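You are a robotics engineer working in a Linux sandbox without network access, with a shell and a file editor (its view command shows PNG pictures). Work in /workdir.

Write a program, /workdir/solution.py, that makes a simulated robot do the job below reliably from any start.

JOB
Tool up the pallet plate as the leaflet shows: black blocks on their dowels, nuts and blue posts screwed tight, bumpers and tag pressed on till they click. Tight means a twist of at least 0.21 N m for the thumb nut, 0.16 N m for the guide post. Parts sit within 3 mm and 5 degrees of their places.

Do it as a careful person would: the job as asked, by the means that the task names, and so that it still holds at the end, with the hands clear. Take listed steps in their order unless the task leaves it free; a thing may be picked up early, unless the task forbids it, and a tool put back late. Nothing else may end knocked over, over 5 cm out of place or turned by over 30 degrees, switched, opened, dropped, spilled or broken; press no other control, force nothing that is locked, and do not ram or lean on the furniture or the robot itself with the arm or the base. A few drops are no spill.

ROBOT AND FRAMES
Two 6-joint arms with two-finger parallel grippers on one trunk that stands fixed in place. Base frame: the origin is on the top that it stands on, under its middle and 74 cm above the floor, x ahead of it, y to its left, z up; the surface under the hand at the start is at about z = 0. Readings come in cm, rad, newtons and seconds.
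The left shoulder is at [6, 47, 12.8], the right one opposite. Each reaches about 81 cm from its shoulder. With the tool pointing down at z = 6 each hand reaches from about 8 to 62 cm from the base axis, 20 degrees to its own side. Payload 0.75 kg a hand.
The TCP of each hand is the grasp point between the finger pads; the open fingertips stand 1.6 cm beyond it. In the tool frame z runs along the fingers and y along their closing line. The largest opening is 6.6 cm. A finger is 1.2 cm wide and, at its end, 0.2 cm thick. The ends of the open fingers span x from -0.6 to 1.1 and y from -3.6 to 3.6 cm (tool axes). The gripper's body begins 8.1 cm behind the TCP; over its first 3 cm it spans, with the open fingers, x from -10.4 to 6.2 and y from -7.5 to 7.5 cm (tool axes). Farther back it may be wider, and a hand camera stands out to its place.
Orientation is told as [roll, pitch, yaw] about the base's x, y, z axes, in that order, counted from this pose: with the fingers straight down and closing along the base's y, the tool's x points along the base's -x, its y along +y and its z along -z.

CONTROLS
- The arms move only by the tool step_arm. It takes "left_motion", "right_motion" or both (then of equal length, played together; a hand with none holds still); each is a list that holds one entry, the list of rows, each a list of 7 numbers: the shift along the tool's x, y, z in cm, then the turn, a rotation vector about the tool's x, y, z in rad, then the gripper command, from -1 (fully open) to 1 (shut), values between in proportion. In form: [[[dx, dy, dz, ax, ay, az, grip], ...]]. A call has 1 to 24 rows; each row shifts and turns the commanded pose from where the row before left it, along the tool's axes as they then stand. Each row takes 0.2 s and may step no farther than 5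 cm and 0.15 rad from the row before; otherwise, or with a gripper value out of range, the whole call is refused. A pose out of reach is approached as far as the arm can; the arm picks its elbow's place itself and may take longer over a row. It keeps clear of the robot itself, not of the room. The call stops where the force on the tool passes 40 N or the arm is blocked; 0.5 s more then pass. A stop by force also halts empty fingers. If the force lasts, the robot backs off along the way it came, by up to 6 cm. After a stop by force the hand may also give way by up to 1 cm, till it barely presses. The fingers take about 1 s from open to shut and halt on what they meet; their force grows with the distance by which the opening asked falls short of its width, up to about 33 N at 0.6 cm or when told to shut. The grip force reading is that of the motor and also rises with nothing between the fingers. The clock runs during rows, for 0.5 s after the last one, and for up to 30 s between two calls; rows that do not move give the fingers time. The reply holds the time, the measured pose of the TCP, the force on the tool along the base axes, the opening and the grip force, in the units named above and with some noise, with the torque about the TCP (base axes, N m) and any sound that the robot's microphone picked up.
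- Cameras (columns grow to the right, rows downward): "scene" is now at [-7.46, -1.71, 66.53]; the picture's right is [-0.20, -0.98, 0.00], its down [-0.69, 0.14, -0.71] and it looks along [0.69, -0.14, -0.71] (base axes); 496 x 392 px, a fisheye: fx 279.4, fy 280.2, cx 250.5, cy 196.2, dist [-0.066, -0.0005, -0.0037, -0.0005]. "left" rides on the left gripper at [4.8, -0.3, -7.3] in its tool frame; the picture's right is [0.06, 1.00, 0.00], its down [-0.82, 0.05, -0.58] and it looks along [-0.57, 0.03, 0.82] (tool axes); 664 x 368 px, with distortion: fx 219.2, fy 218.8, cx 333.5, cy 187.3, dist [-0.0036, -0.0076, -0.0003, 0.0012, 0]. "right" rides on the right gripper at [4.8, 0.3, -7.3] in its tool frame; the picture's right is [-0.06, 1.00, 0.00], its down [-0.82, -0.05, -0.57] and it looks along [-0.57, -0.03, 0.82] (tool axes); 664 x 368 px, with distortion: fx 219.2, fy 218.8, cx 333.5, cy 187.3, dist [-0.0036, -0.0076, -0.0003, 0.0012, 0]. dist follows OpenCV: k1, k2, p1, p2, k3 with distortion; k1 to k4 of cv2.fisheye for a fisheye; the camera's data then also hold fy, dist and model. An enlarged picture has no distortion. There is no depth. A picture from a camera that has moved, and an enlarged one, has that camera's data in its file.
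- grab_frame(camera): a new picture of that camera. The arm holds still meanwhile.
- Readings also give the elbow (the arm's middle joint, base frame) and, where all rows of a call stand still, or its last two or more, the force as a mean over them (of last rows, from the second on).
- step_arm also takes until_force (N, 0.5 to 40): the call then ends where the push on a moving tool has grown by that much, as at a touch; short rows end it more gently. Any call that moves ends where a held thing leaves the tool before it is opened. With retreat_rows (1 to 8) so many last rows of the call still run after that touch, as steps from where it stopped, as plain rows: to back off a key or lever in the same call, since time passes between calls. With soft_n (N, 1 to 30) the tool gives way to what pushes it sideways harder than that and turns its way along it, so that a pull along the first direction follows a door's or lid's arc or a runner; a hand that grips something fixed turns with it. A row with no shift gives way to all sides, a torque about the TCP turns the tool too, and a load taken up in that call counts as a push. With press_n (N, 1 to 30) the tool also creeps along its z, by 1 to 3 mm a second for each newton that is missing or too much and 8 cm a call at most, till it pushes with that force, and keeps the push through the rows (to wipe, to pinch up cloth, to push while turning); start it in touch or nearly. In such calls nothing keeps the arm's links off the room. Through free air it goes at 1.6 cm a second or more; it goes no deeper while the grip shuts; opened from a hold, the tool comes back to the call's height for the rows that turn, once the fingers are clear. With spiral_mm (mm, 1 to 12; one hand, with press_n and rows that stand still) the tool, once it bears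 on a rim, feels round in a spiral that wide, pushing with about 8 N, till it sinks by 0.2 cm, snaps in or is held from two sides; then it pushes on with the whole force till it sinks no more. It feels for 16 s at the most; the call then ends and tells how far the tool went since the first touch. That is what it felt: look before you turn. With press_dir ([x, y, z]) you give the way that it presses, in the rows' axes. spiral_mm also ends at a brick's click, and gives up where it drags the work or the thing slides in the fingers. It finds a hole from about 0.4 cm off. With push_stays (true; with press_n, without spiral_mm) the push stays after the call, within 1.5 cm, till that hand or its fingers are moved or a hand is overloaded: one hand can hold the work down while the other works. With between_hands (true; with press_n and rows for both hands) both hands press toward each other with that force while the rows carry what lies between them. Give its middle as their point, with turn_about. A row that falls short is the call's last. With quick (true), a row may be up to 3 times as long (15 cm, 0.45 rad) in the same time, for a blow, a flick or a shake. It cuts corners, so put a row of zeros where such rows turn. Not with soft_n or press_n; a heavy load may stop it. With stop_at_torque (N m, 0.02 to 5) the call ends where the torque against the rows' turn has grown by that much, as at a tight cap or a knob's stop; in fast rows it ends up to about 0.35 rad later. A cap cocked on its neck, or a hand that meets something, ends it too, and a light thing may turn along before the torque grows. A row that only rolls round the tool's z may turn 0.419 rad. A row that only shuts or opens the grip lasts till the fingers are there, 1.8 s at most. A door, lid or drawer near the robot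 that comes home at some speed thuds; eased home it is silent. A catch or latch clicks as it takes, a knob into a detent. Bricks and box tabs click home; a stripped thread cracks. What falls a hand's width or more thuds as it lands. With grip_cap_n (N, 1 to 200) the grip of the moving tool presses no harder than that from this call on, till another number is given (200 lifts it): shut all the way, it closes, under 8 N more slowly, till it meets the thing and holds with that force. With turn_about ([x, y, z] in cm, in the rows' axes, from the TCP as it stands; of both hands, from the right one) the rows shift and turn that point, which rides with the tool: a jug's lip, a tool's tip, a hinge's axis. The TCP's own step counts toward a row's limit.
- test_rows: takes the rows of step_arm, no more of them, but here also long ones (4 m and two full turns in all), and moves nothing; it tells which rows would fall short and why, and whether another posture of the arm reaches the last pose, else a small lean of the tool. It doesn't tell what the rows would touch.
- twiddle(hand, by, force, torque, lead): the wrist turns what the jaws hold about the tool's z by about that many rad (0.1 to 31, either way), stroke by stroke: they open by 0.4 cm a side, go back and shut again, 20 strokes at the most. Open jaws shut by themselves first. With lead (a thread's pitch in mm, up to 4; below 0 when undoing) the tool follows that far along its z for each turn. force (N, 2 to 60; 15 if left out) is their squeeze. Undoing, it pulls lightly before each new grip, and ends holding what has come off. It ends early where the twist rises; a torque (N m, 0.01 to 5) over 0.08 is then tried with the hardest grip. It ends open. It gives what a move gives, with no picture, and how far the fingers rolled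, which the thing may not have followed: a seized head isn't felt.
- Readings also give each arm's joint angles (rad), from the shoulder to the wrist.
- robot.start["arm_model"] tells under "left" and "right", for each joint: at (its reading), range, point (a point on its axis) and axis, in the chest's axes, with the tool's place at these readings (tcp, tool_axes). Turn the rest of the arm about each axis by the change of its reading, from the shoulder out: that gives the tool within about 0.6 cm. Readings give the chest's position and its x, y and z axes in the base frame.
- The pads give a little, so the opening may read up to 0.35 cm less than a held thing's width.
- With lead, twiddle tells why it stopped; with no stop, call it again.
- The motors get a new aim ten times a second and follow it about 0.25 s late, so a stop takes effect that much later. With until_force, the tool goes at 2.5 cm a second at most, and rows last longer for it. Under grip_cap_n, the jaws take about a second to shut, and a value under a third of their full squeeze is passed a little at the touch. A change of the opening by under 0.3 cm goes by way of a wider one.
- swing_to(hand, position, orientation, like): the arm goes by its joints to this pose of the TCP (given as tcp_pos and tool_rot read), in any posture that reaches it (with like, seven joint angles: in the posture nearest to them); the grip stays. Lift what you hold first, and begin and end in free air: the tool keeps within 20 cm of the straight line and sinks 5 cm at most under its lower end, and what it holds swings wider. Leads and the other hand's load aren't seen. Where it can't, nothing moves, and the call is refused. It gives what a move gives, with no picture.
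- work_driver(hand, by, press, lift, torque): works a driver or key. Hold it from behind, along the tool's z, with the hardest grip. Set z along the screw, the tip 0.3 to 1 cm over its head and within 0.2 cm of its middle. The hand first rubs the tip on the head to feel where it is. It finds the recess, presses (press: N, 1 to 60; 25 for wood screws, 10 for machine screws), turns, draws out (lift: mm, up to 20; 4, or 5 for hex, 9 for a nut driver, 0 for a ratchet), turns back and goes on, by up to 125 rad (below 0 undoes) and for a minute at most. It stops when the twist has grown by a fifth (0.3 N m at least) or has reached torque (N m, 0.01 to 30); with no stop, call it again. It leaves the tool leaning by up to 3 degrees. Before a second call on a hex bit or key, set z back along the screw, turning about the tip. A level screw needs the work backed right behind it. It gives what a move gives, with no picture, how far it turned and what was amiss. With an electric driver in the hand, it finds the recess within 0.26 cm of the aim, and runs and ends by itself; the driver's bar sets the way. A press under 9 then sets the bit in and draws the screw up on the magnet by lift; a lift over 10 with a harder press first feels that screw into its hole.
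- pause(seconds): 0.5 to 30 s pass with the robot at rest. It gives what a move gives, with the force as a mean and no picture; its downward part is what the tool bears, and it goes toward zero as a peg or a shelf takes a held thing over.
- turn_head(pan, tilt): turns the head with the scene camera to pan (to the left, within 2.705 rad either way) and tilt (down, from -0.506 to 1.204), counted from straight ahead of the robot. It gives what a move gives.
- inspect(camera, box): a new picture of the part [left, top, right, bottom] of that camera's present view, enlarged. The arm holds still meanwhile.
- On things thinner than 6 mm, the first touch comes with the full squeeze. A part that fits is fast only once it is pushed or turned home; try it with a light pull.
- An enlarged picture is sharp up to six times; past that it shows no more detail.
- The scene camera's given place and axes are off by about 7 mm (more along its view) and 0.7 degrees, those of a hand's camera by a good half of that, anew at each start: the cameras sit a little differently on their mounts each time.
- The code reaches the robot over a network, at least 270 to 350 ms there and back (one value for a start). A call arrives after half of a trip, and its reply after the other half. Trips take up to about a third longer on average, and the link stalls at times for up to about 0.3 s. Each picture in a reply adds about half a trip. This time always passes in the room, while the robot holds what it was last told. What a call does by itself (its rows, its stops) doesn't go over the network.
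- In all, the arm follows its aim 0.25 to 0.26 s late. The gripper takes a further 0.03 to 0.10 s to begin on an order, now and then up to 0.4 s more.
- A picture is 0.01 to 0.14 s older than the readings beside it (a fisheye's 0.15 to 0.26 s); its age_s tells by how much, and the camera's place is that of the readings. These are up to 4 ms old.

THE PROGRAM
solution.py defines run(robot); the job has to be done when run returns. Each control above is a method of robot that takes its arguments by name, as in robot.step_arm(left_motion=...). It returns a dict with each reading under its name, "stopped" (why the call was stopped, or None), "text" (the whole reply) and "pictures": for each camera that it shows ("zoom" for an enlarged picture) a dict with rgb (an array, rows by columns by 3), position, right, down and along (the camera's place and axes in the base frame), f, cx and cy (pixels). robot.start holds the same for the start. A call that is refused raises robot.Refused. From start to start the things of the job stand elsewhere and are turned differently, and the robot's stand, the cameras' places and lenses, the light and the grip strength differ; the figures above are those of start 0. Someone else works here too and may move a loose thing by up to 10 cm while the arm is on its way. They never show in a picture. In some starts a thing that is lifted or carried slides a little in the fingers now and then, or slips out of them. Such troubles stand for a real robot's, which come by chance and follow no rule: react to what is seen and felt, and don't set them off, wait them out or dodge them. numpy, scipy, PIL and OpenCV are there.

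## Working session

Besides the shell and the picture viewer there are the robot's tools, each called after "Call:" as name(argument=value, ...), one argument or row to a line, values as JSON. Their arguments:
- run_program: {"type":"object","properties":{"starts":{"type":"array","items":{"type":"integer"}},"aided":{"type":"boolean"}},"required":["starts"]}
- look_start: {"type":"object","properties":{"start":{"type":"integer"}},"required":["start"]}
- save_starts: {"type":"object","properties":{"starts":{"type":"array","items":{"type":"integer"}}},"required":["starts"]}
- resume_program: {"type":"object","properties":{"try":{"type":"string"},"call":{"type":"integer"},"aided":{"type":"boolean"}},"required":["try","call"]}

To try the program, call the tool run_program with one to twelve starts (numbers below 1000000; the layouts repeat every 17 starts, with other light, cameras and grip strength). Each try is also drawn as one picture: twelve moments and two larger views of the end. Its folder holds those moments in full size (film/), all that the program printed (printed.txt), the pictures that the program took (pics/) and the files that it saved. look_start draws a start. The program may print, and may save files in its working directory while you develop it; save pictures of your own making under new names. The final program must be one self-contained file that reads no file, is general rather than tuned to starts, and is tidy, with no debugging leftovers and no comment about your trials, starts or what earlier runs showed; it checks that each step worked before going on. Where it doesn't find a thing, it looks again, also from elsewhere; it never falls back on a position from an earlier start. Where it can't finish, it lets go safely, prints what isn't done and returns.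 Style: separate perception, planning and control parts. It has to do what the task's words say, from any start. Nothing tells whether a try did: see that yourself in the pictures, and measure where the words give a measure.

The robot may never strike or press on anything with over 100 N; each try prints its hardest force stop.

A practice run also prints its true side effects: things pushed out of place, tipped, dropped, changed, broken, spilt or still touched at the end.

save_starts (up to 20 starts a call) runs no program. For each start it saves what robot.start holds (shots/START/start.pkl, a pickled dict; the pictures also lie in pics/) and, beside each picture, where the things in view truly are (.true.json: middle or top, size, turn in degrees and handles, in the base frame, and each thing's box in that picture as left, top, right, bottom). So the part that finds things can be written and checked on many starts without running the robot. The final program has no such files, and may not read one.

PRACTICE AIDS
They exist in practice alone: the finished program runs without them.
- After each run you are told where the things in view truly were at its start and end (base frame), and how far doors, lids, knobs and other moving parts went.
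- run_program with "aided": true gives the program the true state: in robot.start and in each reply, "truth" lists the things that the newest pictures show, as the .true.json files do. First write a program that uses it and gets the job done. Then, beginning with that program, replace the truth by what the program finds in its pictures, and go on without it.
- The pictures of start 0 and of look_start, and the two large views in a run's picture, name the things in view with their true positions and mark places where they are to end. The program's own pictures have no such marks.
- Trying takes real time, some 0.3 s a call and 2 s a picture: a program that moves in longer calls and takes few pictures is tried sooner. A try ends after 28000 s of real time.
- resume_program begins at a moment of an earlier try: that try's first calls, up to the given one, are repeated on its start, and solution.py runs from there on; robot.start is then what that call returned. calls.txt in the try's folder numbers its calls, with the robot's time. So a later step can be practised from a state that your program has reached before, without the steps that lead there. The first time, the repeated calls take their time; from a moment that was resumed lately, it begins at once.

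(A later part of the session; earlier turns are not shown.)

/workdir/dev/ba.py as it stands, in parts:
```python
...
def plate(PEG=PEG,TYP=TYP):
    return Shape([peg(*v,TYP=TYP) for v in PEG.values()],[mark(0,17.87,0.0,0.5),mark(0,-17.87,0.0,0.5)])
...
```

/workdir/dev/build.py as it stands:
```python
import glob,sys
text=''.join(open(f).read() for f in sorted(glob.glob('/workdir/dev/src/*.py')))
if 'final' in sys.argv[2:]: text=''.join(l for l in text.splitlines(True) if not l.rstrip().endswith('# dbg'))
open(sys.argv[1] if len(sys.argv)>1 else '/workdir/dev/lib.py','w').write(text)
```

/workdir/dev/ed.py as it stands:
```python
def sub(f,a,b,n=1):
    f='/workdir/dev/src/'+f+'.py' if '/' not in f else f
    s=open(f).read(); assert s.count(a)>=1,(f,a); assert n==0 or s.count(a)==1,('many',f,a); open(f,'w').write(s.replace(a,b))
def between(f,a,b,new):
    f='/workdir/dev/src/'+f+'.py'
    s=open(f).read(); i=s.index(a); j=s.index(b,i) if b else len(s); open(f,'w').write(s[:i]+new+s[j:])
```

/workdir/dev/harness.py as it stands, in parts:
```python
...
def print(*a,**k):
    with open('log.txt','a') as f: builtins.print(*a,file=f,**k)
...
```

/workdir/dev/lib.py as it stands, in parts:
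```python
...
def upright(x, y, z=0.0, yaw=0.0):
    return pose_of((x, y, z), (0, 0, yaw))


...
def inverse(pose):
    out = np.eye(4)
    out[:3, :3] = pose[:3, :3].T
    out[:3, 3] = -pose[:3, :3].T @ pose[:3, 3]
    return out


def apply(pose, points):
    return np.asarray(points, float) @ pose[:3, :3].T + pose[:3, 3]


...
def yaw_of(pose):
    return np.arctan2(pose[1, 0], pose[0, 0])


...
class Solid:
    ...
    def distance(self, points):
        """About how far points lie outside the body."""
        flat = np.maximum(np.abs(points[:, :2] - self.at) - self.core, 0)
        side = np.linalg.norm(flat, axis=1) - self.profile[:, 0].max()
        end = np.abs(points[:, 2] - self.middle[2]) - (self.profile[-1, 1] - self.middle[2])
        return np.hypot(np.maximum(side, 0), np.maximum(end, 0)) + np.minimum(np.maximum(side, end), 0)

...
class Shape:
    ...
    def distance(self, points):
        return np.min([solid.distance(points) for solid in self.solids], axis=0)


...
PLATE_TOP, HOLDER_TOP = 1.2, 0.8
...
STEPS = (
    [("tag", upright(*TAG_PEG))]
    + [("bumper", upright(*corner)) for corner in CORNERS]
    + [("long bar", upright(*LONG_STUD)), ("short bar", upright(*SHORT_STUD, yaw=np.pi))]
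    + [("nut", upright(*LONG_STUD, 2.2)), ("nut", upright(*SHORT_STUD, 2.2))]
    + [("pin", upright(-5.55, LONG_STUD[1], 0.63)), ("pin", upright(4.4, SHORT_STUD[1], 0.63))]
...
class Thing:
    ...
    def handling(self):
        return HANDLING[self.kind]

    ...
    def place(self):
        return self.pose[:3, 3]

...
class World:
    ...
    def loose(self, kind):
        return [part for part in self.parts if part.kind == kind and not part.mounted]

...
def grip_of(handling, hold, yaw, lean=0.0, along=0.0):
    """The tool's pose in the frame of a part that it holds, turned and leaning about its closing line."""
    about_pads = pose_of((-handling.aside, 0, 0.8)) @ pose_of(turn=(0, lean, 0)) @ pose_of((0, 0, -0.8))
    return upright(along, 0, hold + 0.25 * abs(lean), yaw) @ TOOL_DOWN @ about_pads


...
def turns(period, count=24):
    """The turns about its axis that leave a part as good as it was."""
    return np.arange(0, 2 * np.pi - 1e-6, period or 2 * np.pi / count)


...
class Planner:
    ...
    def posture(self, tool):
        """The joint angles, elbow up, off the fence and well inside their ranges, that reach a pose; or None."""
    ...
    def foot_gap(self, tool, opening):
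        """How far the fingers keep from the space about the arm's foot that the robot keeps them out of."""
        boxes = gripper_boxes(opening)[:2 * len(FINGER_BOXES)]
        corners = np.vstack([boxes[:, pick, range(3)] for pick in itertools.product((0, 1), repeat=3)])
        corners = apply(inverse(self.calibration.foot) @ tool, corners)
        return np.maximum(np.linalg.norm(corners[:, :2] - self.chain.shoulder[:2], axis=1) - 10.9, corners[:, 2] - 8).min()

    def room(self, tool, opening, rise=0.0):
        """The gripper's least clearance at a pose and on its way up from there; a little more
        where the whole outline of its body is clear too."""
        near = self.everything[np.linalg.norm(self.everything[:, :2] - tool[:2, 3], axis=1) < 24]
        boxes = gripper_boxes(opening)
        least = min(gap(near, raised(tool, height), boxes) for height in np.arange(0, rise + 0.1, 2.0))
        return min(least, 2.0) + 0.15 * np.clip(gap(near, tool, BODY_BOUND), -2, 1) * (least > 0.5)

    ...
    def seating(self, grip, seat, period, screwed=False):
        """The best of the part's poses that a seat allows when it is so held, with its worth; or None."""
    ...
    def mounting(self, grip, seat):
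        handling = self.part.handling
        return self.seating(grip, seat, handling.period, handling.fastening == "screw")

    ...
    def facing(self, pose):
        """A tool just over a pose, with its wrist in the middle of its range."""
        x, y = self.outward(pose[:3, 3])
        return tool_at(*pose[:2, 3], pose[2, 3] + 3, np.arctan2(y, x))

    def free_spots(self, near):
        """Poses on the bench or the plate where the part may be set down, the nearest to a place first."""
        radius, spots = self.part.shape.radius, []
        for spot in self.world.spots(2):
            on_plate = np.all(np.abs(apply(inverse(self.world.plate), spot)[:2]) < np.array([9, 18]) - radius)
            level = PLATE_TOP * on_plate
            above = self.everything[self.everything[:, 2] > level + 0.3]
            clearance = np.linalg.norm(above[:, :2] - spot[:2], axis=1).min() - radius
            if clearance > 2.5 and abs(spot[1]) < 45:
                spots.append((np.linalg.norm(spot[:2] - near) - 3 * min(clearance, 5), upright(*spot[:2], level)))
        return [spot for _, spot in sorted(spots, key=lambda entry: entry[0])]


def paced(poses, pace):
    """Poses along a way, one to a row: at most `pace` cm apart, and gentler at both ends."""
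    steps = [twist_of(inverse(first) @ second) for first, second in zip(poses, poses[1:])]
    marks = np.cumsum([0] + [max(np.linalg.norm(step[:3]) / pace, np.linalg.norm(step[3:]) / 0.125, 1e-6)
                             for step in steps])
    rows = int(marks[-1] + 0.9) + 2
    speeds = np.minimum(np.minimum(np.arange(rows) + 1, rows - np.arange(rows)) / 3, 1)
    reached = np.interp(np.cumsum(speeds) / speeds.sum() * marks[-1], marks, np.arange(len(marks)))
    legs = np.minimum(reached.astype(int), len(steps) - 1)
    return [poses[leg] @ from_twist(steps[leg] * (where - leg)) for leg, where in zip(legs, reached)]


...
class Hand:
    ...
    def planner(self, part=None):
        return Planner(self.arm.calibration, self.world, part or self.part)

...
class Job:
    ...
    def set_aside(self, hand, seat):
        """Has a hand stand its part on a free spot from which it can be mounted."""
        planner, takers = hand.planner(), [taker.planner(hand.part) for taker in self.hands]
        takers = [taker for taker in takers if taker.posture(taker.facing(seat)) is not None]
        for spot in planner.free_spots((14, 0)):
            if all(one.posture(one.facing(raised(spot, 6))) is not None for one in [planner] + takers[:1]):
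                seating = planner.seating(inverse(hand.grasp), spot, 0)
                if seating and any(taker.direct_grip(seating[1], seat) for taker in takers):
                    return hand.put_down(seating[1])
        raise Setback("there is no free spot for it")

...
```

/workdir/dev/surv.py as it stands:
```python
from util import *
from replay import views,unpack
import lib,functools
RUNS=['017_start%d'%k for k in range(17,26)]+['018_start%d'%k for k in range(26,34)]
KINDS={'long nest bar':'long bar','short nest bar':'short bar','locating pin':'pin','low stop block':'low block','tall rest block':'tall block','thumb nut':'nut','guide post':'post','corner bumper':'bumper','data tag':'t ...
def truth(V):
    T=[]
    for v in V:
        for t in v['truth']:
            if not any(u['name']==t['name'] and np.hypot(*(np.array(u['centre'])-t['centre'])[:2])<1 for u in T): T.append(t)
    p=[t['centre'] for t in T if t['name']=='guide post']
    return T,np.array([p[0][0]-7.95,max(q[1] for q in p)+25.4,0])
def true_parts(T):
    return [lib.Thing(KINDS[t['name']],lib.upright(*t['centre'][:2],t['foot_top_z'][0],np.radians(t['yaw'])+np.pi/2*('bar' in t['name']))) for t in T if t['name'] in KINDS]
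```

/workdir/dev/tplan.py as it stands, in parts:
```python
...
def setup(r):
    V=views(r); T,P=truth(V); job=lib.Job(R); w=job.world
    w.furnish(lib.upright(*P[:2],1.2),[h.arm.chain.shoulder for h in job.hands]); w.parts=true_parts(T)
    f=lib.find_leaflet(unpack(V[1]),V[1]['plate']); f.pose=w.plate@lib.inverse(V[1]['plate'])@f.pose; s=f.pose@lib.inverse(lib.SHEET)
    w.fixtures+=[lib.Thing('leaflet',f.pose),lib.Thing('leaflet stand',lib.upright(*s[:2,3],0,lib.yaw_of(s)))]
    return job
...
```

```bash
cd /workdir; cat dev/src/40_find.py dev/src/42_survey.py; cat dev/harness.py; cat dev/tplan.py
```

```text
# ======================================================================================
# Perception: the plate, the fingers and the parts
# ======================================================================================

def merit(fit):
    return fit.score * fit.count ** 0.25


def find_plate(view, pose, spread, pivot, reach):
    fits = [fit_shape([view], PLATE, guess, spread, pivot, reach=4)
            for guess in match_pattern(view, PLATE, pose, spread, pivot, reach)]
    return max(fits, key=merit, default=None)


def find_fingers(view, opening):
    """Where the hand's camera truly sits in the tool's frame, by the fingertips that it sees."""
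    fingers = Fingers(opening)
    pixels, normals, _ = trace(view, fingers, np.eye(4))
    shifts, _ = summits(slide(view, pixels, normals, int(view.focal * 0.13)), 6, apart=11)
    guesses = [pose_of(view.pose[:3, :3] @ np.r_[shift * 10 / view.focal, depth])
               for shift in shifts for depth in (-0.4, 0.4)]
    spread = np.r_[[0.5] * 3, [1e-3] * 3]
    fit = max((fit_shape([view], fingers, guess, spread, reach=view.focal / 40) for guess in guesses),
              key=lambda fit: fit.score)
    return view.eye - fit.pose[:3, 3], fit.score


def candidates(view, shape, poses, reach, count):
    """The poses, slid level by up to `reach` cm from the given ones, that lie best on the edges,
    each with its score."""
    found = []
    for pose in poses:
        middle = apply(pose, (0, 0, 0.7 * shape.height))
        pixels, normals, _ = trace(view, shape, pose)
        scores = slide(view, pixels, normals, int(reach * view.focal / np.linalg.norm(middle - view.eye)) + 1)
        for shift, score in zip(*summits(scores, 2)):
            found.append((score, shifted(pose, view.on_level(view.project(middle) + shift, middle[2]) - middle)))
    return sorted(found, key=lambda entry: -entry[0])[:count]


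def fit_standing(view, kind, pose, others, reach):
    spread = np.r_[0.5, 0.5, 0.15, 0.004, 0.004, 0.08 if HANDLING[kind].period else 1e-4]
    return fit_shape([view], SHAPES[kind], pose, spread, others=others, reach=reach)


def find_standing(view, part, others, radius):
    """A part that stands upright within `radius` cm of where it is believed to be."""
    period = part.handling.period
    steps = np.arange(-(radius // 1.5), radius // 1.5 + 1) * 1.5
    poses = [shifted(part.pose, (x, y, 0)) @ upright(0, 0, 0, turn) for x in steps for y in steps
             for turn in ([-0.08, 0, 0.08] if period else [0])]
    fits = [fit_standing(view, part.kind, pose, others, view.focal / 60)
            for _, pose in candidates(view, part.shape, poses, 1.0, 4)]
    for fit in fits:
        if any(shape.distance(apply(inverse(pose) @ fit.pose, [part.shape.middle]))[0] < 0 for shape, pose in others):
            fit.score = 0.0
    best = max(fits, key=lambda fit: merit(fit) * (1 - 0.05 * np.linalg.norm(fit.pose[:3, 3] - part.place)))
    if period > np.pi:
        both_ways = (fit_standing(view, part.kind, best.pose @ upright(0, 0, 0, turn), others, 3) for turn in (0, np.pi))
        best = max(both_ways, key=lambda fit: fit.score)
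    return best


def find_held(view, shape, pose, tool):
    """A part between the fingers: it may have slid along the pads, or turned about their closing line."""
    pivot = tool @ pose_of((0.3, 0, 0.8))
    spread = np.r_[0.3, 0.04, 0.3, 0.008, 0.06, 0.008]
    best = fit_shape([view], shape, pose, spread, pivot, reach=view.focal / 50)
    if best.score < 0.45:
        slips = [pose_of((x, 0, z), (0, turn, 0)) for x, z, turn in
                 itertools.product((-0.3, 0.3), (-0.3, 0.3, 0.8), (-0.3, -0.1, 0.1, 0.3))]
        rival = max((fit_shape([view], shape, pivot @ slip @ inverse(pivot) @ pose, spread, pivot, reach=view.focal / 50)
                     for slip in slips), key=merit)
        if merit(rival) > 1.15 * merit(best):
            return rival
    return best


def find_assembly(views, world, near, others):
    """The plate as seen from the hand, fitted with most trust in the camera's pose about a place."""
    spread = np.r_[[0.2] * 3, [0.005] * 3]
    return fit_shape(views, world.assembly(), world.plate, spread, pose_of(near), others, reach=views[0].focal / 50)


def find_leaflet(view, plate):
    """The pose of the leaflet's sheet, which leans on its stand behind the plate."""
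    shape = SHAPES["leaflet"]
    poses = [plate @ upright(x, y, -PLATE_TOP, yaw) @ SHEET
             for x, y, yaw in itertools.product((14, 20), (-9, -3, 3, 9), np.linspace(-0.2, 0.2, 9))]
    fits = [fit_shape([view], shape, pose, np.r_[2, 2, 1, 0.02, 0.02, 0.05], pose_of(pose[:3, 3]), reach=8)
            for _, pose in candidates(view, shape, poses, 5, 4)]
    return max(fits, key=merit)


def tints(view, bench):
    """The kinds of parts that share a colour, each with a picture that is 1 where a pixel has that
    colour, -1 where it has not, and 0 where it cannot be told. Colours count against the grey of
    the bench's pixels. Black may gleam, and steel mirrors anything pale."""
    image = cv2.GaussianBlur(view.rgb.astype(np.float32), (0, 0), 0.8)
    greys = image[bench[:, 1], bench[:, 0]]
    light = greys.mean(axis=1)
    image /= np.median(greys[light > 0.6 * np.percentile(light, 75)], axis=0) + 1
    red, green, blue = cv2.split(image)
    brightest = np.maximum(np.maximum(red, green), blue)
    warmth, yellowish = (red - blue) / (brightest + 0.1), green - blue > 0.6 * (red - blue)
    pale, glare = np.abs(warmth) < 0.42, (brightest > 1.6) | (view.rgb[..., 0] > 250)
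    ground = cv2.medianBlur(np.uint8(np.minimum(100 * brightest, 255)), 61) / 100
    slope = np.sqrt(sum(np.mean(slope ** 2, axis=2) for slope in view.slopes))
    odd = cv2.morphologyEx(np.uint8((slope > 3) | (np.abs(brightest - ground) > 0.15)), cv2.MORPH_CLOSE, np.ones((5, 5)))
    masks = [(("post",), warmth < -0.45, False), (("bumper",), (warmth > 0.42) & ~yellowish, False),
             (("tag", "long bar", "short bar"), (warmth > 0.25) & yellowish, glare),
             (BLOCKS, pale & (brightest < 0.45), False), (BLOCKS, pale & (brightest < 0.72), False),
             (STEEL, pale & (brightest > 0.25) & (odd > 0), pale & (brightest > 0.25))]
    return [(kinds, np.float32(np.where(mask, 1, unsure - 1.0) * (view.blind == 0))) for kinds, mask, unsure in masks]


def overlay(view, evidence, shape, pose, pixel):
    """Slides a shape's silhouette over a pixel to where it is best filled and framed by the
    evidence. Returns how well, 2 at best, and the shape's pose."""
    corners = view.project(apply(pose, shape.hull))
    span = np.ptp(corners, axis=0)
    zoom, rim = min(1.0, 40 / span.max()), 3
    origin = zoom * corners.min(axis=0) - rim
    inside = np.zeros((zoom * span[::-1] + 2 * rim + 2).astype(int), np.uint8)
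    cv2.fillConvexPoly(inside, cv2.convexHull(np.round(zoom * corners - origin).astype(np.int32)), 1)
    frame = cv2.dilate(inside, np.ones((2 * rim + 1,) * 2)) - inside
    pattern = np.float32(inside / inside.sum() - frame / frame.sum())
    last = np.array(inside.shape[::-1]) - 1
    around = cv2.warpAffine(evidence, np.c_[zoom * np.eye(2), last - zoom * pixel], (2 * last + 1).tolist())
    _, score, _, corner = cv2.minMaxLoc(cv2.matchTemplate(around, pattern, cv2.TM_CCORR) - 4.0 * (inside[::-1, ::-1] == 0))
    middle = apply(pose, shape.middle)
    shift = pixel + (corner - last - origin) / zoom
    return score, shifted(pose, view.on_level(view.project(middle) + shift, middle[2]) - middle)


def overlay_standing(view, world, evidence, kind, pixel):
    """How well a standing part of this kind matches the evidence at a pixel, and its pose."""
    shape = SHAPES[kind]

    def standing(pixel):
        level = world.level(view.on_level(pixel, shape.middle[2] + 1))
        return upright(*view.on_level(pixel, shape.middle[2] + level)[:2], level)

    pose = standing(pixel)
    if kind in STEEL:
        score, pose = candidates(view, shape, [pose], 1.8, 1)[0]
        inside = view.project(apply(pose, 0.7 * shape.hull + 0.3 * shape.middle))
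        return 2.0 * (score > 0.26 and np.mean(sample(evidence, inside[None]) < -0.5) < 0.12), pose
    for turns in (np.arange(10) * np.pi / 10, (-0.16, -0.08, 0, 0.08, 0.16)) if HANDLING[kind].period else [[0]]:
        cover, pose = best_of(overlay(view, evidence, shape, pose @ upright(0, 0, 0, turn), pixel) for turn in turns)
        pose = standing(view.project(apply(pose, shape.middle))) @ upright(0, 0, 0, yaw_of(pose))
        if cover < 0.6:
            break
    return cover, pose


def identify(view, world, kinds, evidence, pixel, found):
    """The part of one of these kinds that shows at a pixel, or None."""
    fits = []
    for kind in kinds:
        cover, pose = overlay_standing(view, world, evidence, kind, pixel)
        middle = apply(pose, SHAPES[kind].middle)
        behind = view.on_level(view.project(middle), 0.3)
        if cover > 0.9 and not hidden(view.eye, behind[None], placed(found))[0]:
            fit = fit_standing(view, kind, pose, placed(found), 0.4 * view.focal / np.linalg.norm(middle - view.eye) + 2)
            print('      ?', kind, pixel, round(cover, 2), round(fit.score, 2), fit.count, fit.pose[:2, 3].round(1))  # dbg
            if fit.score > (0.45 if kinds == STEEL else 0.9 - 0.28 * cover) and fit.count > 15:
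                fits.append((merit(fit) * cover, Thing(kind, upright(*fit.pose[:2, 3], pose[2, 3], yaw_of(fit.pose)))))
    return best_of(fits)[1] if fits else None


def shows_whole(view, part):
    return view.sees(view.project(apply(part.pose, part.shape.hull * (1.15, 1.15, 1))), 1).mean() > 0.95


def find_parts(view, world):
    """The loose parts that a picture shows on the bench."""
    pixels = np.moveaxis(np.mgrid[3:view.size[0] - 3:3, 3:view.size[1] - 3:3], 0, -1).reshape(-1, 2)
    points = view.on_level(pixels, 0.9)
    scale = np.linalg.norm(points - view.eye, axis=1) / view.focal
    on_bench = view.sees(pixels) & world.on_bench(points) & (scale < 0.17)
    pixels, points, scale = pixels[on_bench], points[on_bench], scale[on_bench]
    mounted, found = [part for part in world.parts if part.mounted], []
    for kinds, evidence in tints(view, pixels) if len(pixels) > 200 else ():
        depths = cv2.distanceTransform(np.uint8(evidence > 0), cv2.DIST_L2, 3)[pixels[:, 1], pixels[:, 0]] * scale
        seeds = np.flatnonzero(depths > 0.4)
        seeds = seeds[np.argsort(-depths[seeds])]
        known = [thing for thing in world.fixtures if thing.kind not in SLABS or kinds == STEEL]
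        seeds = seeds[~hidden(view.eye, points[seeds], placed(known + mounted + found), 0.6)]
        for _ in range(20 if kinds == STEEL else 8):
            if not len(seeds):
                break
            spent = np.linalg.norm(points[seeds] - points[seeds[0]], axis=1) < 2 + depths[seeds[0]]
            if part := identify(view, world, kinds, evidence, pixels[seeds[0]], mounted + found):
                found.append(part)
                spent |= hidden(view.eye, points[seeds], placed([part]), 0.6)
            seeds = seeds[~spent]
    return [part for part in found if shows_whole(view, part) and world.on_bench(part.place)]


def refresh(view, world):
    """Brings the world up to date with a picture from close by."""
    amiss = bool(world.missing())
    for part in world.parts:
        middle, others = apply(part.pose, part.shape.middle), world.others(part)
        if (not part.mounted and np.linalg.norm(middle - view.eye) < 0.12 * view.focal and shows_whole(view, part)
                and not hidden(view.eye, middle[None], others)[0]):
            fit = find_standing(view, part, others, 1.5)
            print('     track', part.kind, round(fit.score, 2), (fit.pose - part.pose)[:2, 3].round(1))  # dbg
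            if fit.score > 0.4:
                part.pose = upright(*fit.pose[:2, 3], part.pose[2, 3], yaw_of(fit.pose))
            amiss |= fit.score <= 0.4
    if amiss:
        world.note(find_parts(view, world))
# dev-only helpers appended for experiments
import pickle, time as _time
np.set_printoptions(precision=3, suppress=True, linewidth=200)
import builtins,traceback
def print(*a,**k):
    with open('log.txt','a') as f: builtins.print(*a,file=f,**k)
def brief(t):
    for a,b in (('; the commanded pose is now the measured one','; RESET'),(' tool went since the first touch',' went'),('it sank and bears again, or is held from two sides','SANK'),(' (left hand)',''),(' (right hand)','')): t=t.replace(a,b)
    return t
class Rec:
    """Logs every call."""
    def __init__(s, robot, verbose=True):
        s._r=robot; s.start=robot.start; s.Refused=robot.Refused; s.n=0; s.verbose=verbose; s.truth={}; s.f=open('calls.pkl','wb')
        s._dump(('start',{},robot.start))
    def _dump(s,x):
        name,kw,r=x
        r=dict(r); r['pictures']={k:{a:(b if a!='rgb' else cv2.imencode('.png',b)[1]) for a,b in p.items()} for k,p in r.get('pictures',{}).items()}
        pickle.dump((name,kw,r),s.f); s.f.flush()
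    def __getattr__(s,name):
        def call(**kw):
            try: r=getattr(s._r,name)(**kw)
            except s.Refused as e: s._dump((name,kw,{'refused':str(e)})); print('   REFUSED',name,e); raise
            s.t=r.get('t',getattr(s,'t',0)); s.n+=1; s._dump((name,kw,r)); s.last=r
            known=('t:','left_','right_','chest','head','left joints','right joints','taken')
            extra=[l for l in r['text'].split('\n') if not l.startswith(known+('stops so far',)) and 'an f, cx' not in l]
            if s.verbose and (extra or r['stopped']): print('   [%d %s t=%s]'%(s.n,name,r.get('t')),r['stopped'] if not extra else '',brief(' | '.join(extra)))
            return r
        return call
_n=[0]
def show(name,view,fit,shape,guess,at=None,others=()):
    _n[0]+=1
    at=guess if at is None else at
    d=twist_of(pose_of(-at[:3,3])@fit.pose@inverse(guess)@pose_of(at[:3,3]))
    print('  #%d %s score %.2f n %d moved'%(_n[0],name,fit.score,fit.count),(d[:3]*10).round(1),np.degrees(d[3:]).round(1))
    img=np.ascontiguousarray(view.rgb[:,:,::-1]); e=Edges(view,shape,fit.pose,others,2)
    if len(e.points):
        for (x,y),s in zip(np.round(e.pixels).astype(int),e.match(fit.pose,0.8)[2]): img[y,x]=(0,255,0) if s>0.3 else (0,0,255)
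    cv2.putText(img,'%d %s %.2f'%(_n[0],name,fit.score),(4,16),0,0.55,(0,255,255),1,cv2.LINE_AA)
    cv2.imwrite('fit%03d.jpg'%_n[0],img,[1,92])
    with open('views.pkl','ab') as f: pickle.dump(dict(name=name,rgb=cv2.imencode('.png',view.rgb)[1],f=view.focal,centre=view.centre,pose=view.pose,blind=cv2.imencode('.png',view.blind)[1],fit=fit.pose,guess=guess,score=fit.score),f)
KINDS={'long nest bar':'long bar','short nest bar':'short bar','locating pin':'pin','low stop block':'low block','tall rest block':'tall block','thumb nut':'nut','guide post':'post','corner bumper':'bumper','data tag':'tag'}
def truth_list(r):
    t=r.get('truth') or []
    return t['things'] if isinstance(t,dict) else t
def keep(name,view):
    _n[0]+=1
    with open('views.pkl','ab') as f: pickle.dump(dict(name=name,rgb=cv2.imencode('.png',view.rgb)[1],f=view.focal,centre=view.centre,pose=view.pose,blind=cv2.imencode('.png',view.blind)[1],truth=truth_list(_robot[0].last),plate=_robot[1].world.plate),f)
_robot=[]
def run(robot):
    robot=Rec(robot); _robot.append(robot); c0=_time.process_time()
    try:
        job=Job(robot); _robot.append(job); undone=job.work(); job.use(None); print('UNDONE',[k for k,_ in undone],'t',robot.t,'cpu',round(_time.process_time()-c0))
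    except Exception: print(traceback.format_exc())
from surv import *
import time,sys,os
st=calls(RUNS[0])[0][2]; st['pictures']={k:pic(st,k) for k in st['pictures']}
class R: start=st
def setup(r):
    V=views(r); T,P=truth(V); job=lib.Job(R); w=job.world
    w.furnish(lib.upright(*P[:2],1.2),[h.arm.chain.shoulder for h in job.hands]); w.parts=true_parts(T)
    f=lib.find_leaflet(unpack(V[1]),V[1]['plate']); f.pose=w.plate@lib.inverse(V[1]['plate'])@f.pose; s=f.pose@lib.inverse(lib.SHEET)
    w.fixtures+=[lib.Thing('leaflet',f.pose),lib.Thing('leaflet stand',lib.upright(*s[:2,3],0,lib.yaw_of(s)))]
    return job
def check(job,h,goal,part=None,load=None,op=6.6):
    pl=h.planner(part); q=pl.posture(goal); way=pl.way(h.q,q,op,load); h.q=q
    bad=sum(pl.posture(p) is None for p in way); wg=min(lib.gap(pl.walls,p,lib.gripper_boxes(op)) for p in way); top=max(p[2,3] for p in way)
    return (' [way bad%d wall%.1f top%.0f]'%(bad,wg,top) if bad or wg<1 or top>max(24,way[0][2,3]+.5) else '')
if __name__=='__main__':
  for r in RUNS:
    if sys.argv[1:] and r[-2:] not in sys.argv[1:]: continue
    t0=time.process_time(); job=setup(r); w=job.world; out=[]
    for h in job.hands: h.q=h.planner().posture(h.home)
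    for kind,seat in lib.STEPS:
        seat=w.plate@seat; note=''
        for _ in range(3):
            parts=w.loose(kind)
            plan=lib.best_of((p[0]-0.01*np.linalg.norm(part.place-seat[:3,3]),h,part,p[1]) for h in job.hands for part in parts if (p:=h.planner(part).direct_grip(part.pose,seat)))
            relay=plan is None
            if relay: plan=lib.best_of((p[0],h,part,p[1]) for h in job.hands for part in parts if (p:=h.planner(part).any_grip(part.pose)))
            if plan is None: note+=' NOGRIP %s'%[p.place[:2] for p in parts]; part=parts[0]; pose=seat; break
            worth,h,part,grip=plan; pl=h.planner(part); tool=part.pose@grip; op=lib.opening_for(part.shape,grip)
            try: note+=check(job,h,h.planner().lookout(part.place,lib.yaw_of(tool@lib.TOOL_DOWN),max(14,part.shape.height+5)))
            except lib.Setback: note+=' NOLOOK'
            hover=pl.within_reach(lib.raised(tool,max(part.shape.height-grip[2,3]+4.5,3.5))); note+=check(job,h,hover,None,None,op)
            room=pl.room(tool,op,6); fg=pl.foot_gap(tool,op); h.q=pl.posture(lib.raised(tool,2.5))
            if room<0.7 or fg<0.7 or relay: note+=' %s%s(%.0f,%.0f) room%.1f foot%.1f lean%.2f'%('RELAY ' if relay else '',h.arm.hand[0],*part.place[:2],room,min(fg,9),lib.tilt_of(tool@lib.TOOL_DOWN))
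            load=(part.shape,lib.inverse(grip))
            if relay:
                h.part,h.grasp=part,lib.inverse(grip); got=[]; h.put_down=got.append
                try: job.set_aside(h,seat); part.pose=got[0]; note+='->(%.0f,%.0f)'%tuple(part.place[:2])+check(job,h,lib.raised(part.pose,2.3)@grip,part,load,op-2)
                except lib.Setback: note+=' NOSPOT'
                h.part=None; h.q=pl.posture(h.home); continue
            m=pl.mounting(grip,seat); pose=m[1]; rm=pl.room(pose@grip,op-1,6)
            if rm<0.5: note+=' seat room%.1f'%rm
            note+=check(job,h,lib.raised(pose,part.handling.entry+2.2)@grip,part,load,op-2); break
        part.pose,part.mounted=pose,True
        if note: out.append(kind+':'+note)
    print(r[-2:],'%.0fs'%(time.process_time()-t0),' | '.join(out),flush=True)
```

```bash
cd /workdir; cat dev/src/30_edges.py; cat dev/util.py dev/ed.py dev/mk.sh dev/surv.py
```

```text
# ======================================================================================
# Perception: pictures, and shapes fitted to their edges
# ======================================================================================

class View:
    """An undistorted picture. `read` is its camera's pose as told, `pose` as believed."""

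    def __init__(self, picture):
        self.rgb = picture["rgb"]
        self.focal = picture["f"]
        self.centre = np.array([picture["cx"], picture["cy"]], float)
        self.read = np.eye(4)
        axes = np.c_[picture["right"], picture["down"], picture["along"]]
        self.read[:3, :3] = Rotation.from_matrix(axes).as_matrix()
        self.read[:3, 3] = picture["position"]
        self.pose = self.read.copy()
        self.size = np.array(self.rgb.shape[1::-1])
        self.blind = np.zeros(self.rgb.shape[:2], np.uint8)
        self._slopes = self._streaks = None

    @property
    def eye(self):
        return self.pose[:3, 3]

    @property
    def slopes(self):
        """The colours' slopes along columns and rows, with the dark tones stretched."""
        if self._slopes is None:
            image = cv2.GaussianBlur(np.sqrt(self.rgb.astype(np.float32) + 12) * 22, (0, 0), 0.6)
            self._slopes = [cv2.Scharr(image, -1, *order, scale=1 / 32) for order in ((1, 0), (0, 1))]
        return self._slopes

    @property
    def streaks(self):
        """For eight directions of its normal, how clearly an edge passes near each pixel."""
        if self._streaks is None:
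            by_column, by_row = self.slopes
            xx, xy, yy = (np.mean(a * b, axis=2) for a, b in
                          ((by_column, by_column), (by_column, by_row), (by_row, by_row)))
            across = [np.sqrt(np.maximum(c * c * xx + 2 * c * s * xy + s * s * yy, 0))
                      for c, s in ((np.cos(a), np.sin(a)) for a in np.arange(8, dtype=np.float32) * np.pi / 8)]
            self._streaks = np.empty((8, *xx.shape), np.float32)
            for k in range(8):
                clean = np.maximum(across[k] - 1.2 * across[(k + 4) % 8], 0) ** 2
                self._streaks[k] = cv2.GaussianBlur(clean / (clean + 3.5 ** 2), (0, 0), 0.8)
            self._streaks -= 0.7 * cv2.blur(self._streaks.mean(axis=0), (15, 15))
            self._streaks[:, self.blind > 0] = 0
        return self._streaks

    def project(self, points):
        local = apply(inverse(self.pose), points)
        return self.focal * local[..., :2] / np.maximum(local[..., 2:], 0.1) + self.centre

    def rays(self, pixels):
        flat = (np.asarray(pixels, float) - self.centre) / self.focal
        return np.concatenate([flat, np.ones_like(flat[..., :1])], axis=-1) @ self.pose[:3, :3].T

    def on_level(self, pixels, height):
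        rays = self.rays(pixels)
        return self.eye + rays * (height - self.eye[2]) / np.minimum(rays[..., 2:], -1e-3)

    def sees(self, pixels, border=3):
        inside = np.all((pixels >= border) & (pixels < self.size - 1 - border), axis=-1)
        column, row = np.moveaxis(np.clip(np.round(pixels), 0, self.size - 1).astype(int), -1, 0)
        return inside & (self.blind[row, column] == 0)


def sample(image, pixels):
    """The image's values at a two-dimensional array of places."""
    return cv2.remap(image, pixels.astype(np.float32), None, cv2.INTER_LINEAR, borderMode=cv2.BORDER_REPLICATE)


class Edges:
    """A shape's visible outline in a view, with the picture's edges that lie near each point of it."""

    SPACING = 2.5
    FAINT = 2.5

    def __init__(self, view, shape, pose, others, reach):
        self.view = view
        points, tangents, owners = shape.outline(apply(inverse(pose), view.eye), view.focal, self.SPACING)
        world = apply(pose, points)
        pixels = view.project(world)
        seen = view.sees(pixels)
        seen[seen] = ~hidden(view.eye, world[seen], others)
        self.points, self.owners, self.pixels = points[seen], owners[seen], pixels[seen]
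        along = unit(view.project(apply(pose, self.points + 0.01 * tangents[seen])) - self.pixels)
        self.normals = np.c_[-along[:, 1], along[:, 0]]
        steps = np.arange(-reach - 1, reach + 2.0)
        self.offsets = np.zeros((len(self.points), len(steps) - 2))
        self.strengths = np.zeros_like(self.offsets)
        if len(self.points):
            self._search(steps, along)

    def _search(self, steps, along):
        places = self.pixels[:, None] + steps[:, None] * self.normals[:, None]
        by_column, by_row = (sample(slope, places) for slope in self.view.slopes)
        across, aside = (np.linalg.norm(by_column * way[:, None, :1] + by_row * way[:, None, 1:], axis=2) / 3 ** 0.5
                         for way in (self.normals, along))
        before, here, after = across[:, :-2], across[:, 1:-1], across[:, 2:]
        peak = (here > before) & (here >= after) & self.view.sees(places[:, 1:-1], 0)
        self.offsets = steps[1:-1] + 0.5 * (before - after) / np.minimum(before - 2 * here + after, -1e-6)
        clean = np.maximum(here - 1.2 * aside[:, 1:-1], 0)
        self.strengths = peak * clean ** 2 / (clean ** 2 + self.FAINT ** 2)

    def match(self, pose, blur):
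        """For each point, with the shape at this pose: how far the edge lies off it, and how surely."""
        moved = np.sum((self.view.project(apply(pose, self.points)) - self.pixels) * self.normals, axis=1)
        gaps = np.clip(self.offsets - moved[:, None], -99, 99)
        weights = self.strengths * np.exp(-0.5 * (gaps / blur) ** 2)
        total = weights.sum(axis=1)
        return np.sum(weights * gaps, axis=1) / np.maximum(total, 1e-9), total / (total + 0.3), weights.max(axis=1)

    def rates(self, pose, pivot):
        """How the points move along their normals with a twist of the shape about the pivot."""
        world = apply(pose, self.points)
        local = apply(inverse(self.view.pose), world)
        depth = np.maximum(local[:, 2:], 0.1)
        push = np.hstack([self.normals, -np.sum(self.normals * local[:, :2] / depth, axis=1, keepdims=True)])
        push = push * self.view.focal / depth @ self.view.pose[:3, :3].T @ pivot[:3, :3]
        return np.hstack([push, cross(apply(inverse(pivot), world), push)])


@dataclass
class Fit:
    pose: np.ndarray
    score: float
    count: int
    information: np.ndarray
    edges: list = field(repr=False)


def fit_shape(views, shape, pose, spread, pivot=None, others=(), reach=6):
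    """Moves a shape from `pose` onto the edges of the views. `spread` tells how far it is expected
    to move along and about the pivot's axes, `reach` how many pixels off it may be."""
    pivot = pose if pivot is None else pivot
    local = inverse(pivot) @ pose
    prior = np.diag(1 / np.square(spread))
    twist = np.zeros(6)
    information = np.zeros((6, 6))
    while True:
        edges = [Edges(view, shape, pose, others, int(reach) + 1) for view in views]
        all_rates = [edge.rates(pose, pivot @ from_twist(twist)) for edge in edges]
        for blur in np.geomspace(max(reach / 2, 0.9), max(reach / 5, 0.7), 6):
            information, pull = np.zeros((6, 6)), np.zeros(6)
            for edge, rates in zip(edges, all_rates):
                gaps, sureness, _ = edge.match(pose, blur)
                weighted = rates.T * sureness / (2 * blur) ** 2
                information += weighted @ rates
                pull += weighted @ gaps
            step = np.linalg.solve(information + prior, pull - prior @ twist)
            twist = twist_of(from_twist(twist) @ from_twist(step))
            pose = pivot @ from_twist(twist) @ local
        if reach <= 2:
            break
        reach = max(reach / 2, 2)
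    agreement = np.concatenate([edge.match(pose, 0.8)[2] for edge in edges])
    return Fit(pose, agreement.mean() if len(agreement) else 0.0, len(agreement), information, edges)


def slide(view, pixels, normals, reach):
    """How well an outline lies on the view's edges for each shift of up to `reach` pixels."""
    total = np.zeros((2 * reach + 1, 2 * reach + 1), np.float32)
    directions = np.round(np.arctan2(normals[:, 1], normals[:, 0]) * 8 / np.pi).astype(int) % 8
    width, height = view.size.tolist()
    streaks, span = view.streaks, len(total)
    for (column, row), direction in zip((np.round(pixels).astype(int) - reach).tolist(), directions.tolist()):
        left, top = max(column, 0), max(row, 0)
        right, bottom = min(column + span, width), min(row + span, height)
        if left < right and top < bottom:
            total[top - row:bottom - row, left - column:right - column] += streaks[direction, top:bottom, left:right]
    return total / max(len(pixels), 1)


def summits(scores, count, apart=7):
    """The highest local maxima of a map made by `slide`: their shifts and scores."""
    rows, columns = np.nonzero(scores == cv2.dilate(scores, np.ones((apart, apart))))
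    best = np.argsort(-scores[rows, columns])[:count]
    return np.c_[columns, rows][best] - len(scores) // 2, scores[rows, columns][best]


def trace(view, shape, pose):
    """A shape's outline in a view, inside the picture or not: pixels, normals and owners."""
    points, tangents, owners = shape.outline(apply(inverse(pose), view.eye), view.focal, 3)
    pixels = view.project(apply(pose, points))
    along = unit(view.project(apply(pose, points + 0.01 * tangents)) - pixels)
    return pixels, np.c_[-along[:, 1], along[:, 0]], owners


def match_pattern(view, shape, pose, spread, pivot, reach):
    """Poses, best first, at which a shape's many small pieces all lie on something like them."""
    pixels, normals, owners = trace(view, shape, pose)
    pieces = shape.solids + shape.marks
    middles, maps = [], []
    for index in np.unique(owners):
        middle = apply(pose, pieces[index].middle)
        place = view.project(middle)
        if pieces[index].reach < 3 and np.all(np.abs(place - view.size / 2) < view.size / 2 + reach / 2):
            middles.append(middle)
            maps.append(slide(view, pixels[owners == index], normals[owners == index], reach))
    if len(maps) < 3:
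        return []
    middles = np.array(middles)
    places = view.project(middles)

    def moved(twist):
        return view.project(apply(pivot @ from_twist(twist) @ inverse(pivot), middles)) - places

    def rates_at(twist):
        return np.stack([(moved(twist + step) - moved(twist)) / 1e-3 for step in 1e-3 * np.eye(6)], axis=2) * spread

    rates = rates_at(np.zeros(6))
    peaks = [summits(scores, 5) for scores in maps]
    owner = np.concatenate([np.full(len(shifts), k) for k, (shifts, _) in enumerate(peaks)])
    shifts, heights = (np.concatenate(column) for column in zip(*peaks))
    first, second = np.nonzero(owner[:, None] < owner)
    design = np.concatenate([rates[owner[first]], rates[owner[second]]], axis=1)
    gram = design @ design.transpose(0, 2, 1) + 4 * np.eye(4)
    guesses = (design.transpose(0, 2, 1) @ np.linalg.solve(gram, np.c_[shifts[first], shifts[second]][..., None]))[..., 0]
    misses = np.linalg.norm(np.einsum("pak,gk->gpa", rates[owner], guesses) - shifts, axis=2)
    votes = np.sum(heights * np.exp(-0.5 * (misses / 4) ** 2), axis=1) - 0.02 * np.sum(guesses ** 2, axis=1)
    results = []
    for guess in guesses[np.argsort(-votes)[:25]]:
        for blur in (6, 4, 3, 2):
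            gaps = shifts - moved(guess * spread)[owner]
            weights = np.maximum(heights, 0) * np.exp(-0.5 * np.sum(gaps ** 2, axis=1) / blur ** 2)
            design = rates_at(guess * spread)[owner]
            normal = np.einsum("p,pak,pal->kl", weights, design, design) + np.eye(6)
            guess = guess + np.linalg.solve(normal, np.einsum("p,pak,pa->k", weights, design, gaps) - guess)
        if all(np.abs(moved(guess * spread) - moved(other * spread)).max() > 4 for _, other in results):
            results.append((weights.sum() - 0.02 * guess @ guess, guess))
    results.sort(key=lambda result: -result[0])
    return [pivot @ from_twist(guess * spread) @ inverse(pivot) @ pose for _, guess in results[:3]]
import pickle,numpy as np,cv2,sys,glob
sys.path.insert(0,'/workdir/dev')
from mont import mont
np.set_printoptions(precision=3,suppress=True,linewidth=170)
def bgr(p): return np.ascontiguousarray(p['rgb'][:,:,::-1])
def load(run): return pickle.load(open(f'/workdir/runs/{run}/log.pkl','rb'))
def draw(view,shape,pose,img=None,scale=2,color=(0,255,0),others=(),crop=None):
    import lib
    if img is None: img=cv2.resize(np.ascontiguousarray(view.rgb[:,:,::-1]),None,fx=scale,fy=scale,interpolation=cv2.INTER_CUBIC)
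    e=lib.Edges(view,shape,pose,others,2)
    a=e.match(pose,0.8)[2] if len(e.points) else []
    for p,s in zip(e.pixels,a):
        x,y=np.round((p+0.5)*scale-0.5).astype(int)
        c=color if s>0.3 else (0,0,255)
        if scale>=3: cv2.circle(img,(int(x),int(y)),1,c,-1)
        else: img[y,x]=c
    return img
def calls(run):
    out=[]
    with open(f'/workdir/runs/{run}/calls.pkl','rb') as f:
        while True:
            try: out.append(pickle.load(f))
            except EOFError: break
            except Exception: break
    return out
def pic(c,key=None):
    r=c[2] if isinstance(c,tuple) else c
    p=dict(r['pictures'][key or list(r['pictures'])[0]]); p['rgb']=cv2.imdecode(p['rgb'],1); return p
def plot(series,size=(330,260),title=''):
    img=np.full((size[1],size[0],3),255,np.uint8)
    allx=np.concatenate([np.asarray(s[0],float) for s in series]); ally=np.concatenate([np.asarray(s[1],float) for s in series])
    x0,x1,y0,y1=allx.min(),allx.max()+1e-9,ally.min(),ally.max()+1e-9
    cols=[(200,0,0),(0,0,220),(0,150,0),(0,140,220),(150,0,150),(100,100,100)]
    def P(x,y): return np.c_[30+(np.asarray(x)-x0)/(x1-x0)*(size[0]-40),size[1]-20-(np.asarray(y)-y0)/(y1-y0)*(size[1]-40)].round().astype(np.int32)
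    if y0<0<y1: p=P([x0,x1],[0,0]); cv2.line(img,tuple(map(int,p[0])),tuple(map(int,p[1])),(200,200,200))
    for k,s in enumerate(series):
        p=P(s[0],s[1])
        if len(s)<3: cv2.polylines(img,[p],False,cols[k%6],1,cv2.LINE_AA)
        for q in p: cv2.circle(img,tuple(map(int,q)),2,cols[k%6],-1)
    for t,o in (('%.3g'%y1,(0,20)),('%.3g'%y0,(0,size[1]-20)),('%.3g'%x0,(30,size[1]-4)),('%.3g'%x1,(size[0]-40,size[1]-4)),(title,(80,12))):
        cv2.putText(img,t,o,0,0.4,(0,0,0),1,cv2.LINE_AA)
    return img
def grid(imgs,cols):
    h=max(i.shape[0] for i in imgs); w=max(i.shape[1] for i in imgs)
    rows=(len(imgs)+cols-1)//cols; out=np.zeros((rows*h,cols*w,3),np.uint8)
    for k,i in enumerate(imgs): out[k//cols*h:k//cols*h+i.shape[0],k%cols*w:k%cols*w+i.shape[1]]=i
    return out
def sub(f,a,b,n=1):
    f='/workdir/dev/src/'+f+'.py' if '/' not in f else f
    s=open(f).read(); assert s.count(a)>=1,(f,a); assert n==0 or s.count(a)==1,('many',f,a); open(f,'w').write(s.replace(a,b))
def between(f,a,b,new):
    f='/workdir/dev/src/'+f+'.py'
    s=open(f).read(); i=s.index(a); j=s.index(b,i) if b else len(s); open(f,'w').write(s[:i]+new+s[j:])
#!/bin/bash
# usage: mk.sh files... -> solution.py = lib + harness + files
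cd /workdir; python3 dev/build.py; cat dev/lib.py dev/harness.py "$@" > solution.py; python3 -m py_compile solution.py
from util import *
from replay import views,unpack
import lib,functools
RUNS=['017_start%d'%k for k in range(17,26)]+['018_start%d'%k for k in range(26,34)]
KINDS={'long nest bar':'long bar','short nest bar':'short bar','locating pin':'pin','low stop block':'low block','tall rest block':'tall block','thumb nut':'nut','guide post':'post','corner bumper':'bumper','data tag':'tag'}
def truth(V):
    T=[]
    for v in V:
        for t in v['truth']:
            if not any(u['name']==t['name'] and np.hypot(*(np.array(u['centre'])-t['centre'])[:2])<1 for u in T): T.append(t)
    p=[t['centre'] for t in T if t['name']=='guide post']
    return T,np.array([p[0][0]-7.95,max(q[1] for q in p)+25.4,0])
def true_parts(T):
    return [lib.Thing(KINDS[t['name']],lib.upright(*t['centre'][:2],t['foot_top_z'][0],np.radians(t['yaw'])+np.pi/2*('bar' in t['name']))) for t in T if t['name'] in KINDS]
```

```bash
cd /workdir; python3 dev/build.py; cat > dev/t1.py <<'E'
from tplan import *
job=setup(RUNS[0]); w=job.world
print(w.plate[:3,3]); 
for p in w.parts: print(p.kind,p.place.round(1),round(np.degrees(lib.yaw_of(p.pose))))
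seat=w.plate@lib.STEPS[5][1]; part=w.loose('long bar')[0]
for h in job.hands:
    pl=h.planner(part)
    print(h.arm.hand,pl.posture(pl.facing(seat)),pl.posture(pl.facing(part.pose)))
    for yaw in (0,np.pi):
        g=lib.grip_of(part.handling,2.1,yaw); t=part.pose@g
        print(yaw,pl.posture(t),pl.room(t,6.4,6),pl.foot_gap(t,6.4),pl.mounting(g,seat) and pl.mounting(g,seat)[0])
E
cd dev; python3 t1.py
```

```text
[29.55 -5.    1.2 ]
long bar [11.1 -3.2  0. ] -75
pin [11.9 34.6  0. ] 131
low block [ 19.8 -51.9   0. ] 21
short bar [24.2 27.8  0. ] -4
pin [50.7 19.7  0. ] -44
low block [ 29.  -49.3   0. ] -167
tall block [ 14.8 -19.4   0. ] 83
nut [13.6 21.6  0. ] 3
nut [32.7 37.8  0. ] 32
post [ 37.5 -30.4   0.8] -90
post [ 37.5 -37.6   0.8] -90
bumper [ 26.  -36.5   0. ] 146
bumper [ 20.8 -28.    0. ] -56
bumper [ 29.4 -27.1   0. ] -55
bumper [ 52.7 -32.    0. ] 134
tag [41.1 36.3  0. ] 96
left [ 1.036  0.474  1.531  0.     1.138 -0.001] [ 1.47   0.627  1.306  0.     1.21  -0.001]
0 [1.469 0.645 1.305 0.    1.192 0.159] -0.5464289033155536 36.26138696217118 2.27847678111488
3.141592653589793 None -0.8106235719487955 36.26138696217118 2.212513226434529
right None [ 1.455  0.429  1.65  -0.     1.063 -0.001]
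0 [1.453 0.438 1.669 0.    1.033 2.761] -0.5464289033155536 28.765120011822773 None
3.141592653589793 [ 1.456  0.449  1.651 -0.     1.042 -0.377] -0.8106235719487955 28.765120011822773 None
```

```bash
cd /workdir/dev; cat > p1.py <<'E'
from ed import *
between('55_plan','    def free_spots(self, near):','\n\ndef paced','''    def free_spots(self, near):
        """Poses on the bench or the plate where the part may be set down, the nearest to a place first."""
        shape, spots = self.part.shape, []
        for spot in self.world.spots(2):
            if np.linalg.norm(spot[:2] - near) > 40:
                continue
            for yaw in turns(0, 12)[:6] if self.part.handling.period else [0]:
                outline = apply(inverse(self.world.plate) @ upright(*spot[:2], 0, yaw), shape.hull)[:, :2]
                pose = upright(*spot[:2], PLATE_TOP * np.all(np.abs(outline) < (9.5, 18.5)), yaw)
                points = self.everything[np.linalg.norm(self.everything[:, :2] - spot[:2], axis=1) < shape.radius + 5]
                points = apply(inverse(pose), points[points[:, 2] > pose[2, 3] + 0.3]) * (1, 1, 0) + shape.middle
                clearance = shape.distance(points).min(initial=5)
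                if clearance > 2.2:
                    spots.append((np.linalg.norm(spot[:2] - near) - 3 * min(clearance, 5), pose))
        return [pose for _, pose in sorted(spots, key=lambda entry: entry[0])]
''')
sub('90_job','seating = planner.seating(inverse(hand.grasp), spot, 0)','seating = planner.seating(inverse(hand.grasp), spot, min(hand.part.handling.period, np.pi))')
E
python3 p1.py; python3 build.py; cd ..; time python3 dev/tplan.py 17
```

```text
17 60s bumper: RELAY r(26,-36) room2.1 foot6.3 lean0.00->(16,2) | bumper: RELAY r(53,-32) room2.1 foot9.0 lean0.30->(16,2) [way bad0 wall4.0 top24] | bumper: seat room0.4 | long bar: RELAY r(11,-3) room1.0 foot9.0 lean0.30->(12,0) l(12,0) room0.7 foot9.0 lean0.00 | nut: seat room0.4 | nut: seat room0.4 | pin: RELAY l(12,35) room2.1 foot1.2 lean0.30->(14,0) seat room0.0 | pin: RELAY l(51,20) room1.7 foot9.0 lean0.55->(14,0) seat room0.0 | low block: RELAY r(20,-52) room2.1 foot1.1 lean0.55->(12,0) r(12,0) room0.7 foot9.0 lean0.00 | post: [way bad0 wall4.0 top25] | post: [way bad0 wall4.0 top25]
real	1m2.121s
user	1m1.141s
sys	0m0.227s
```

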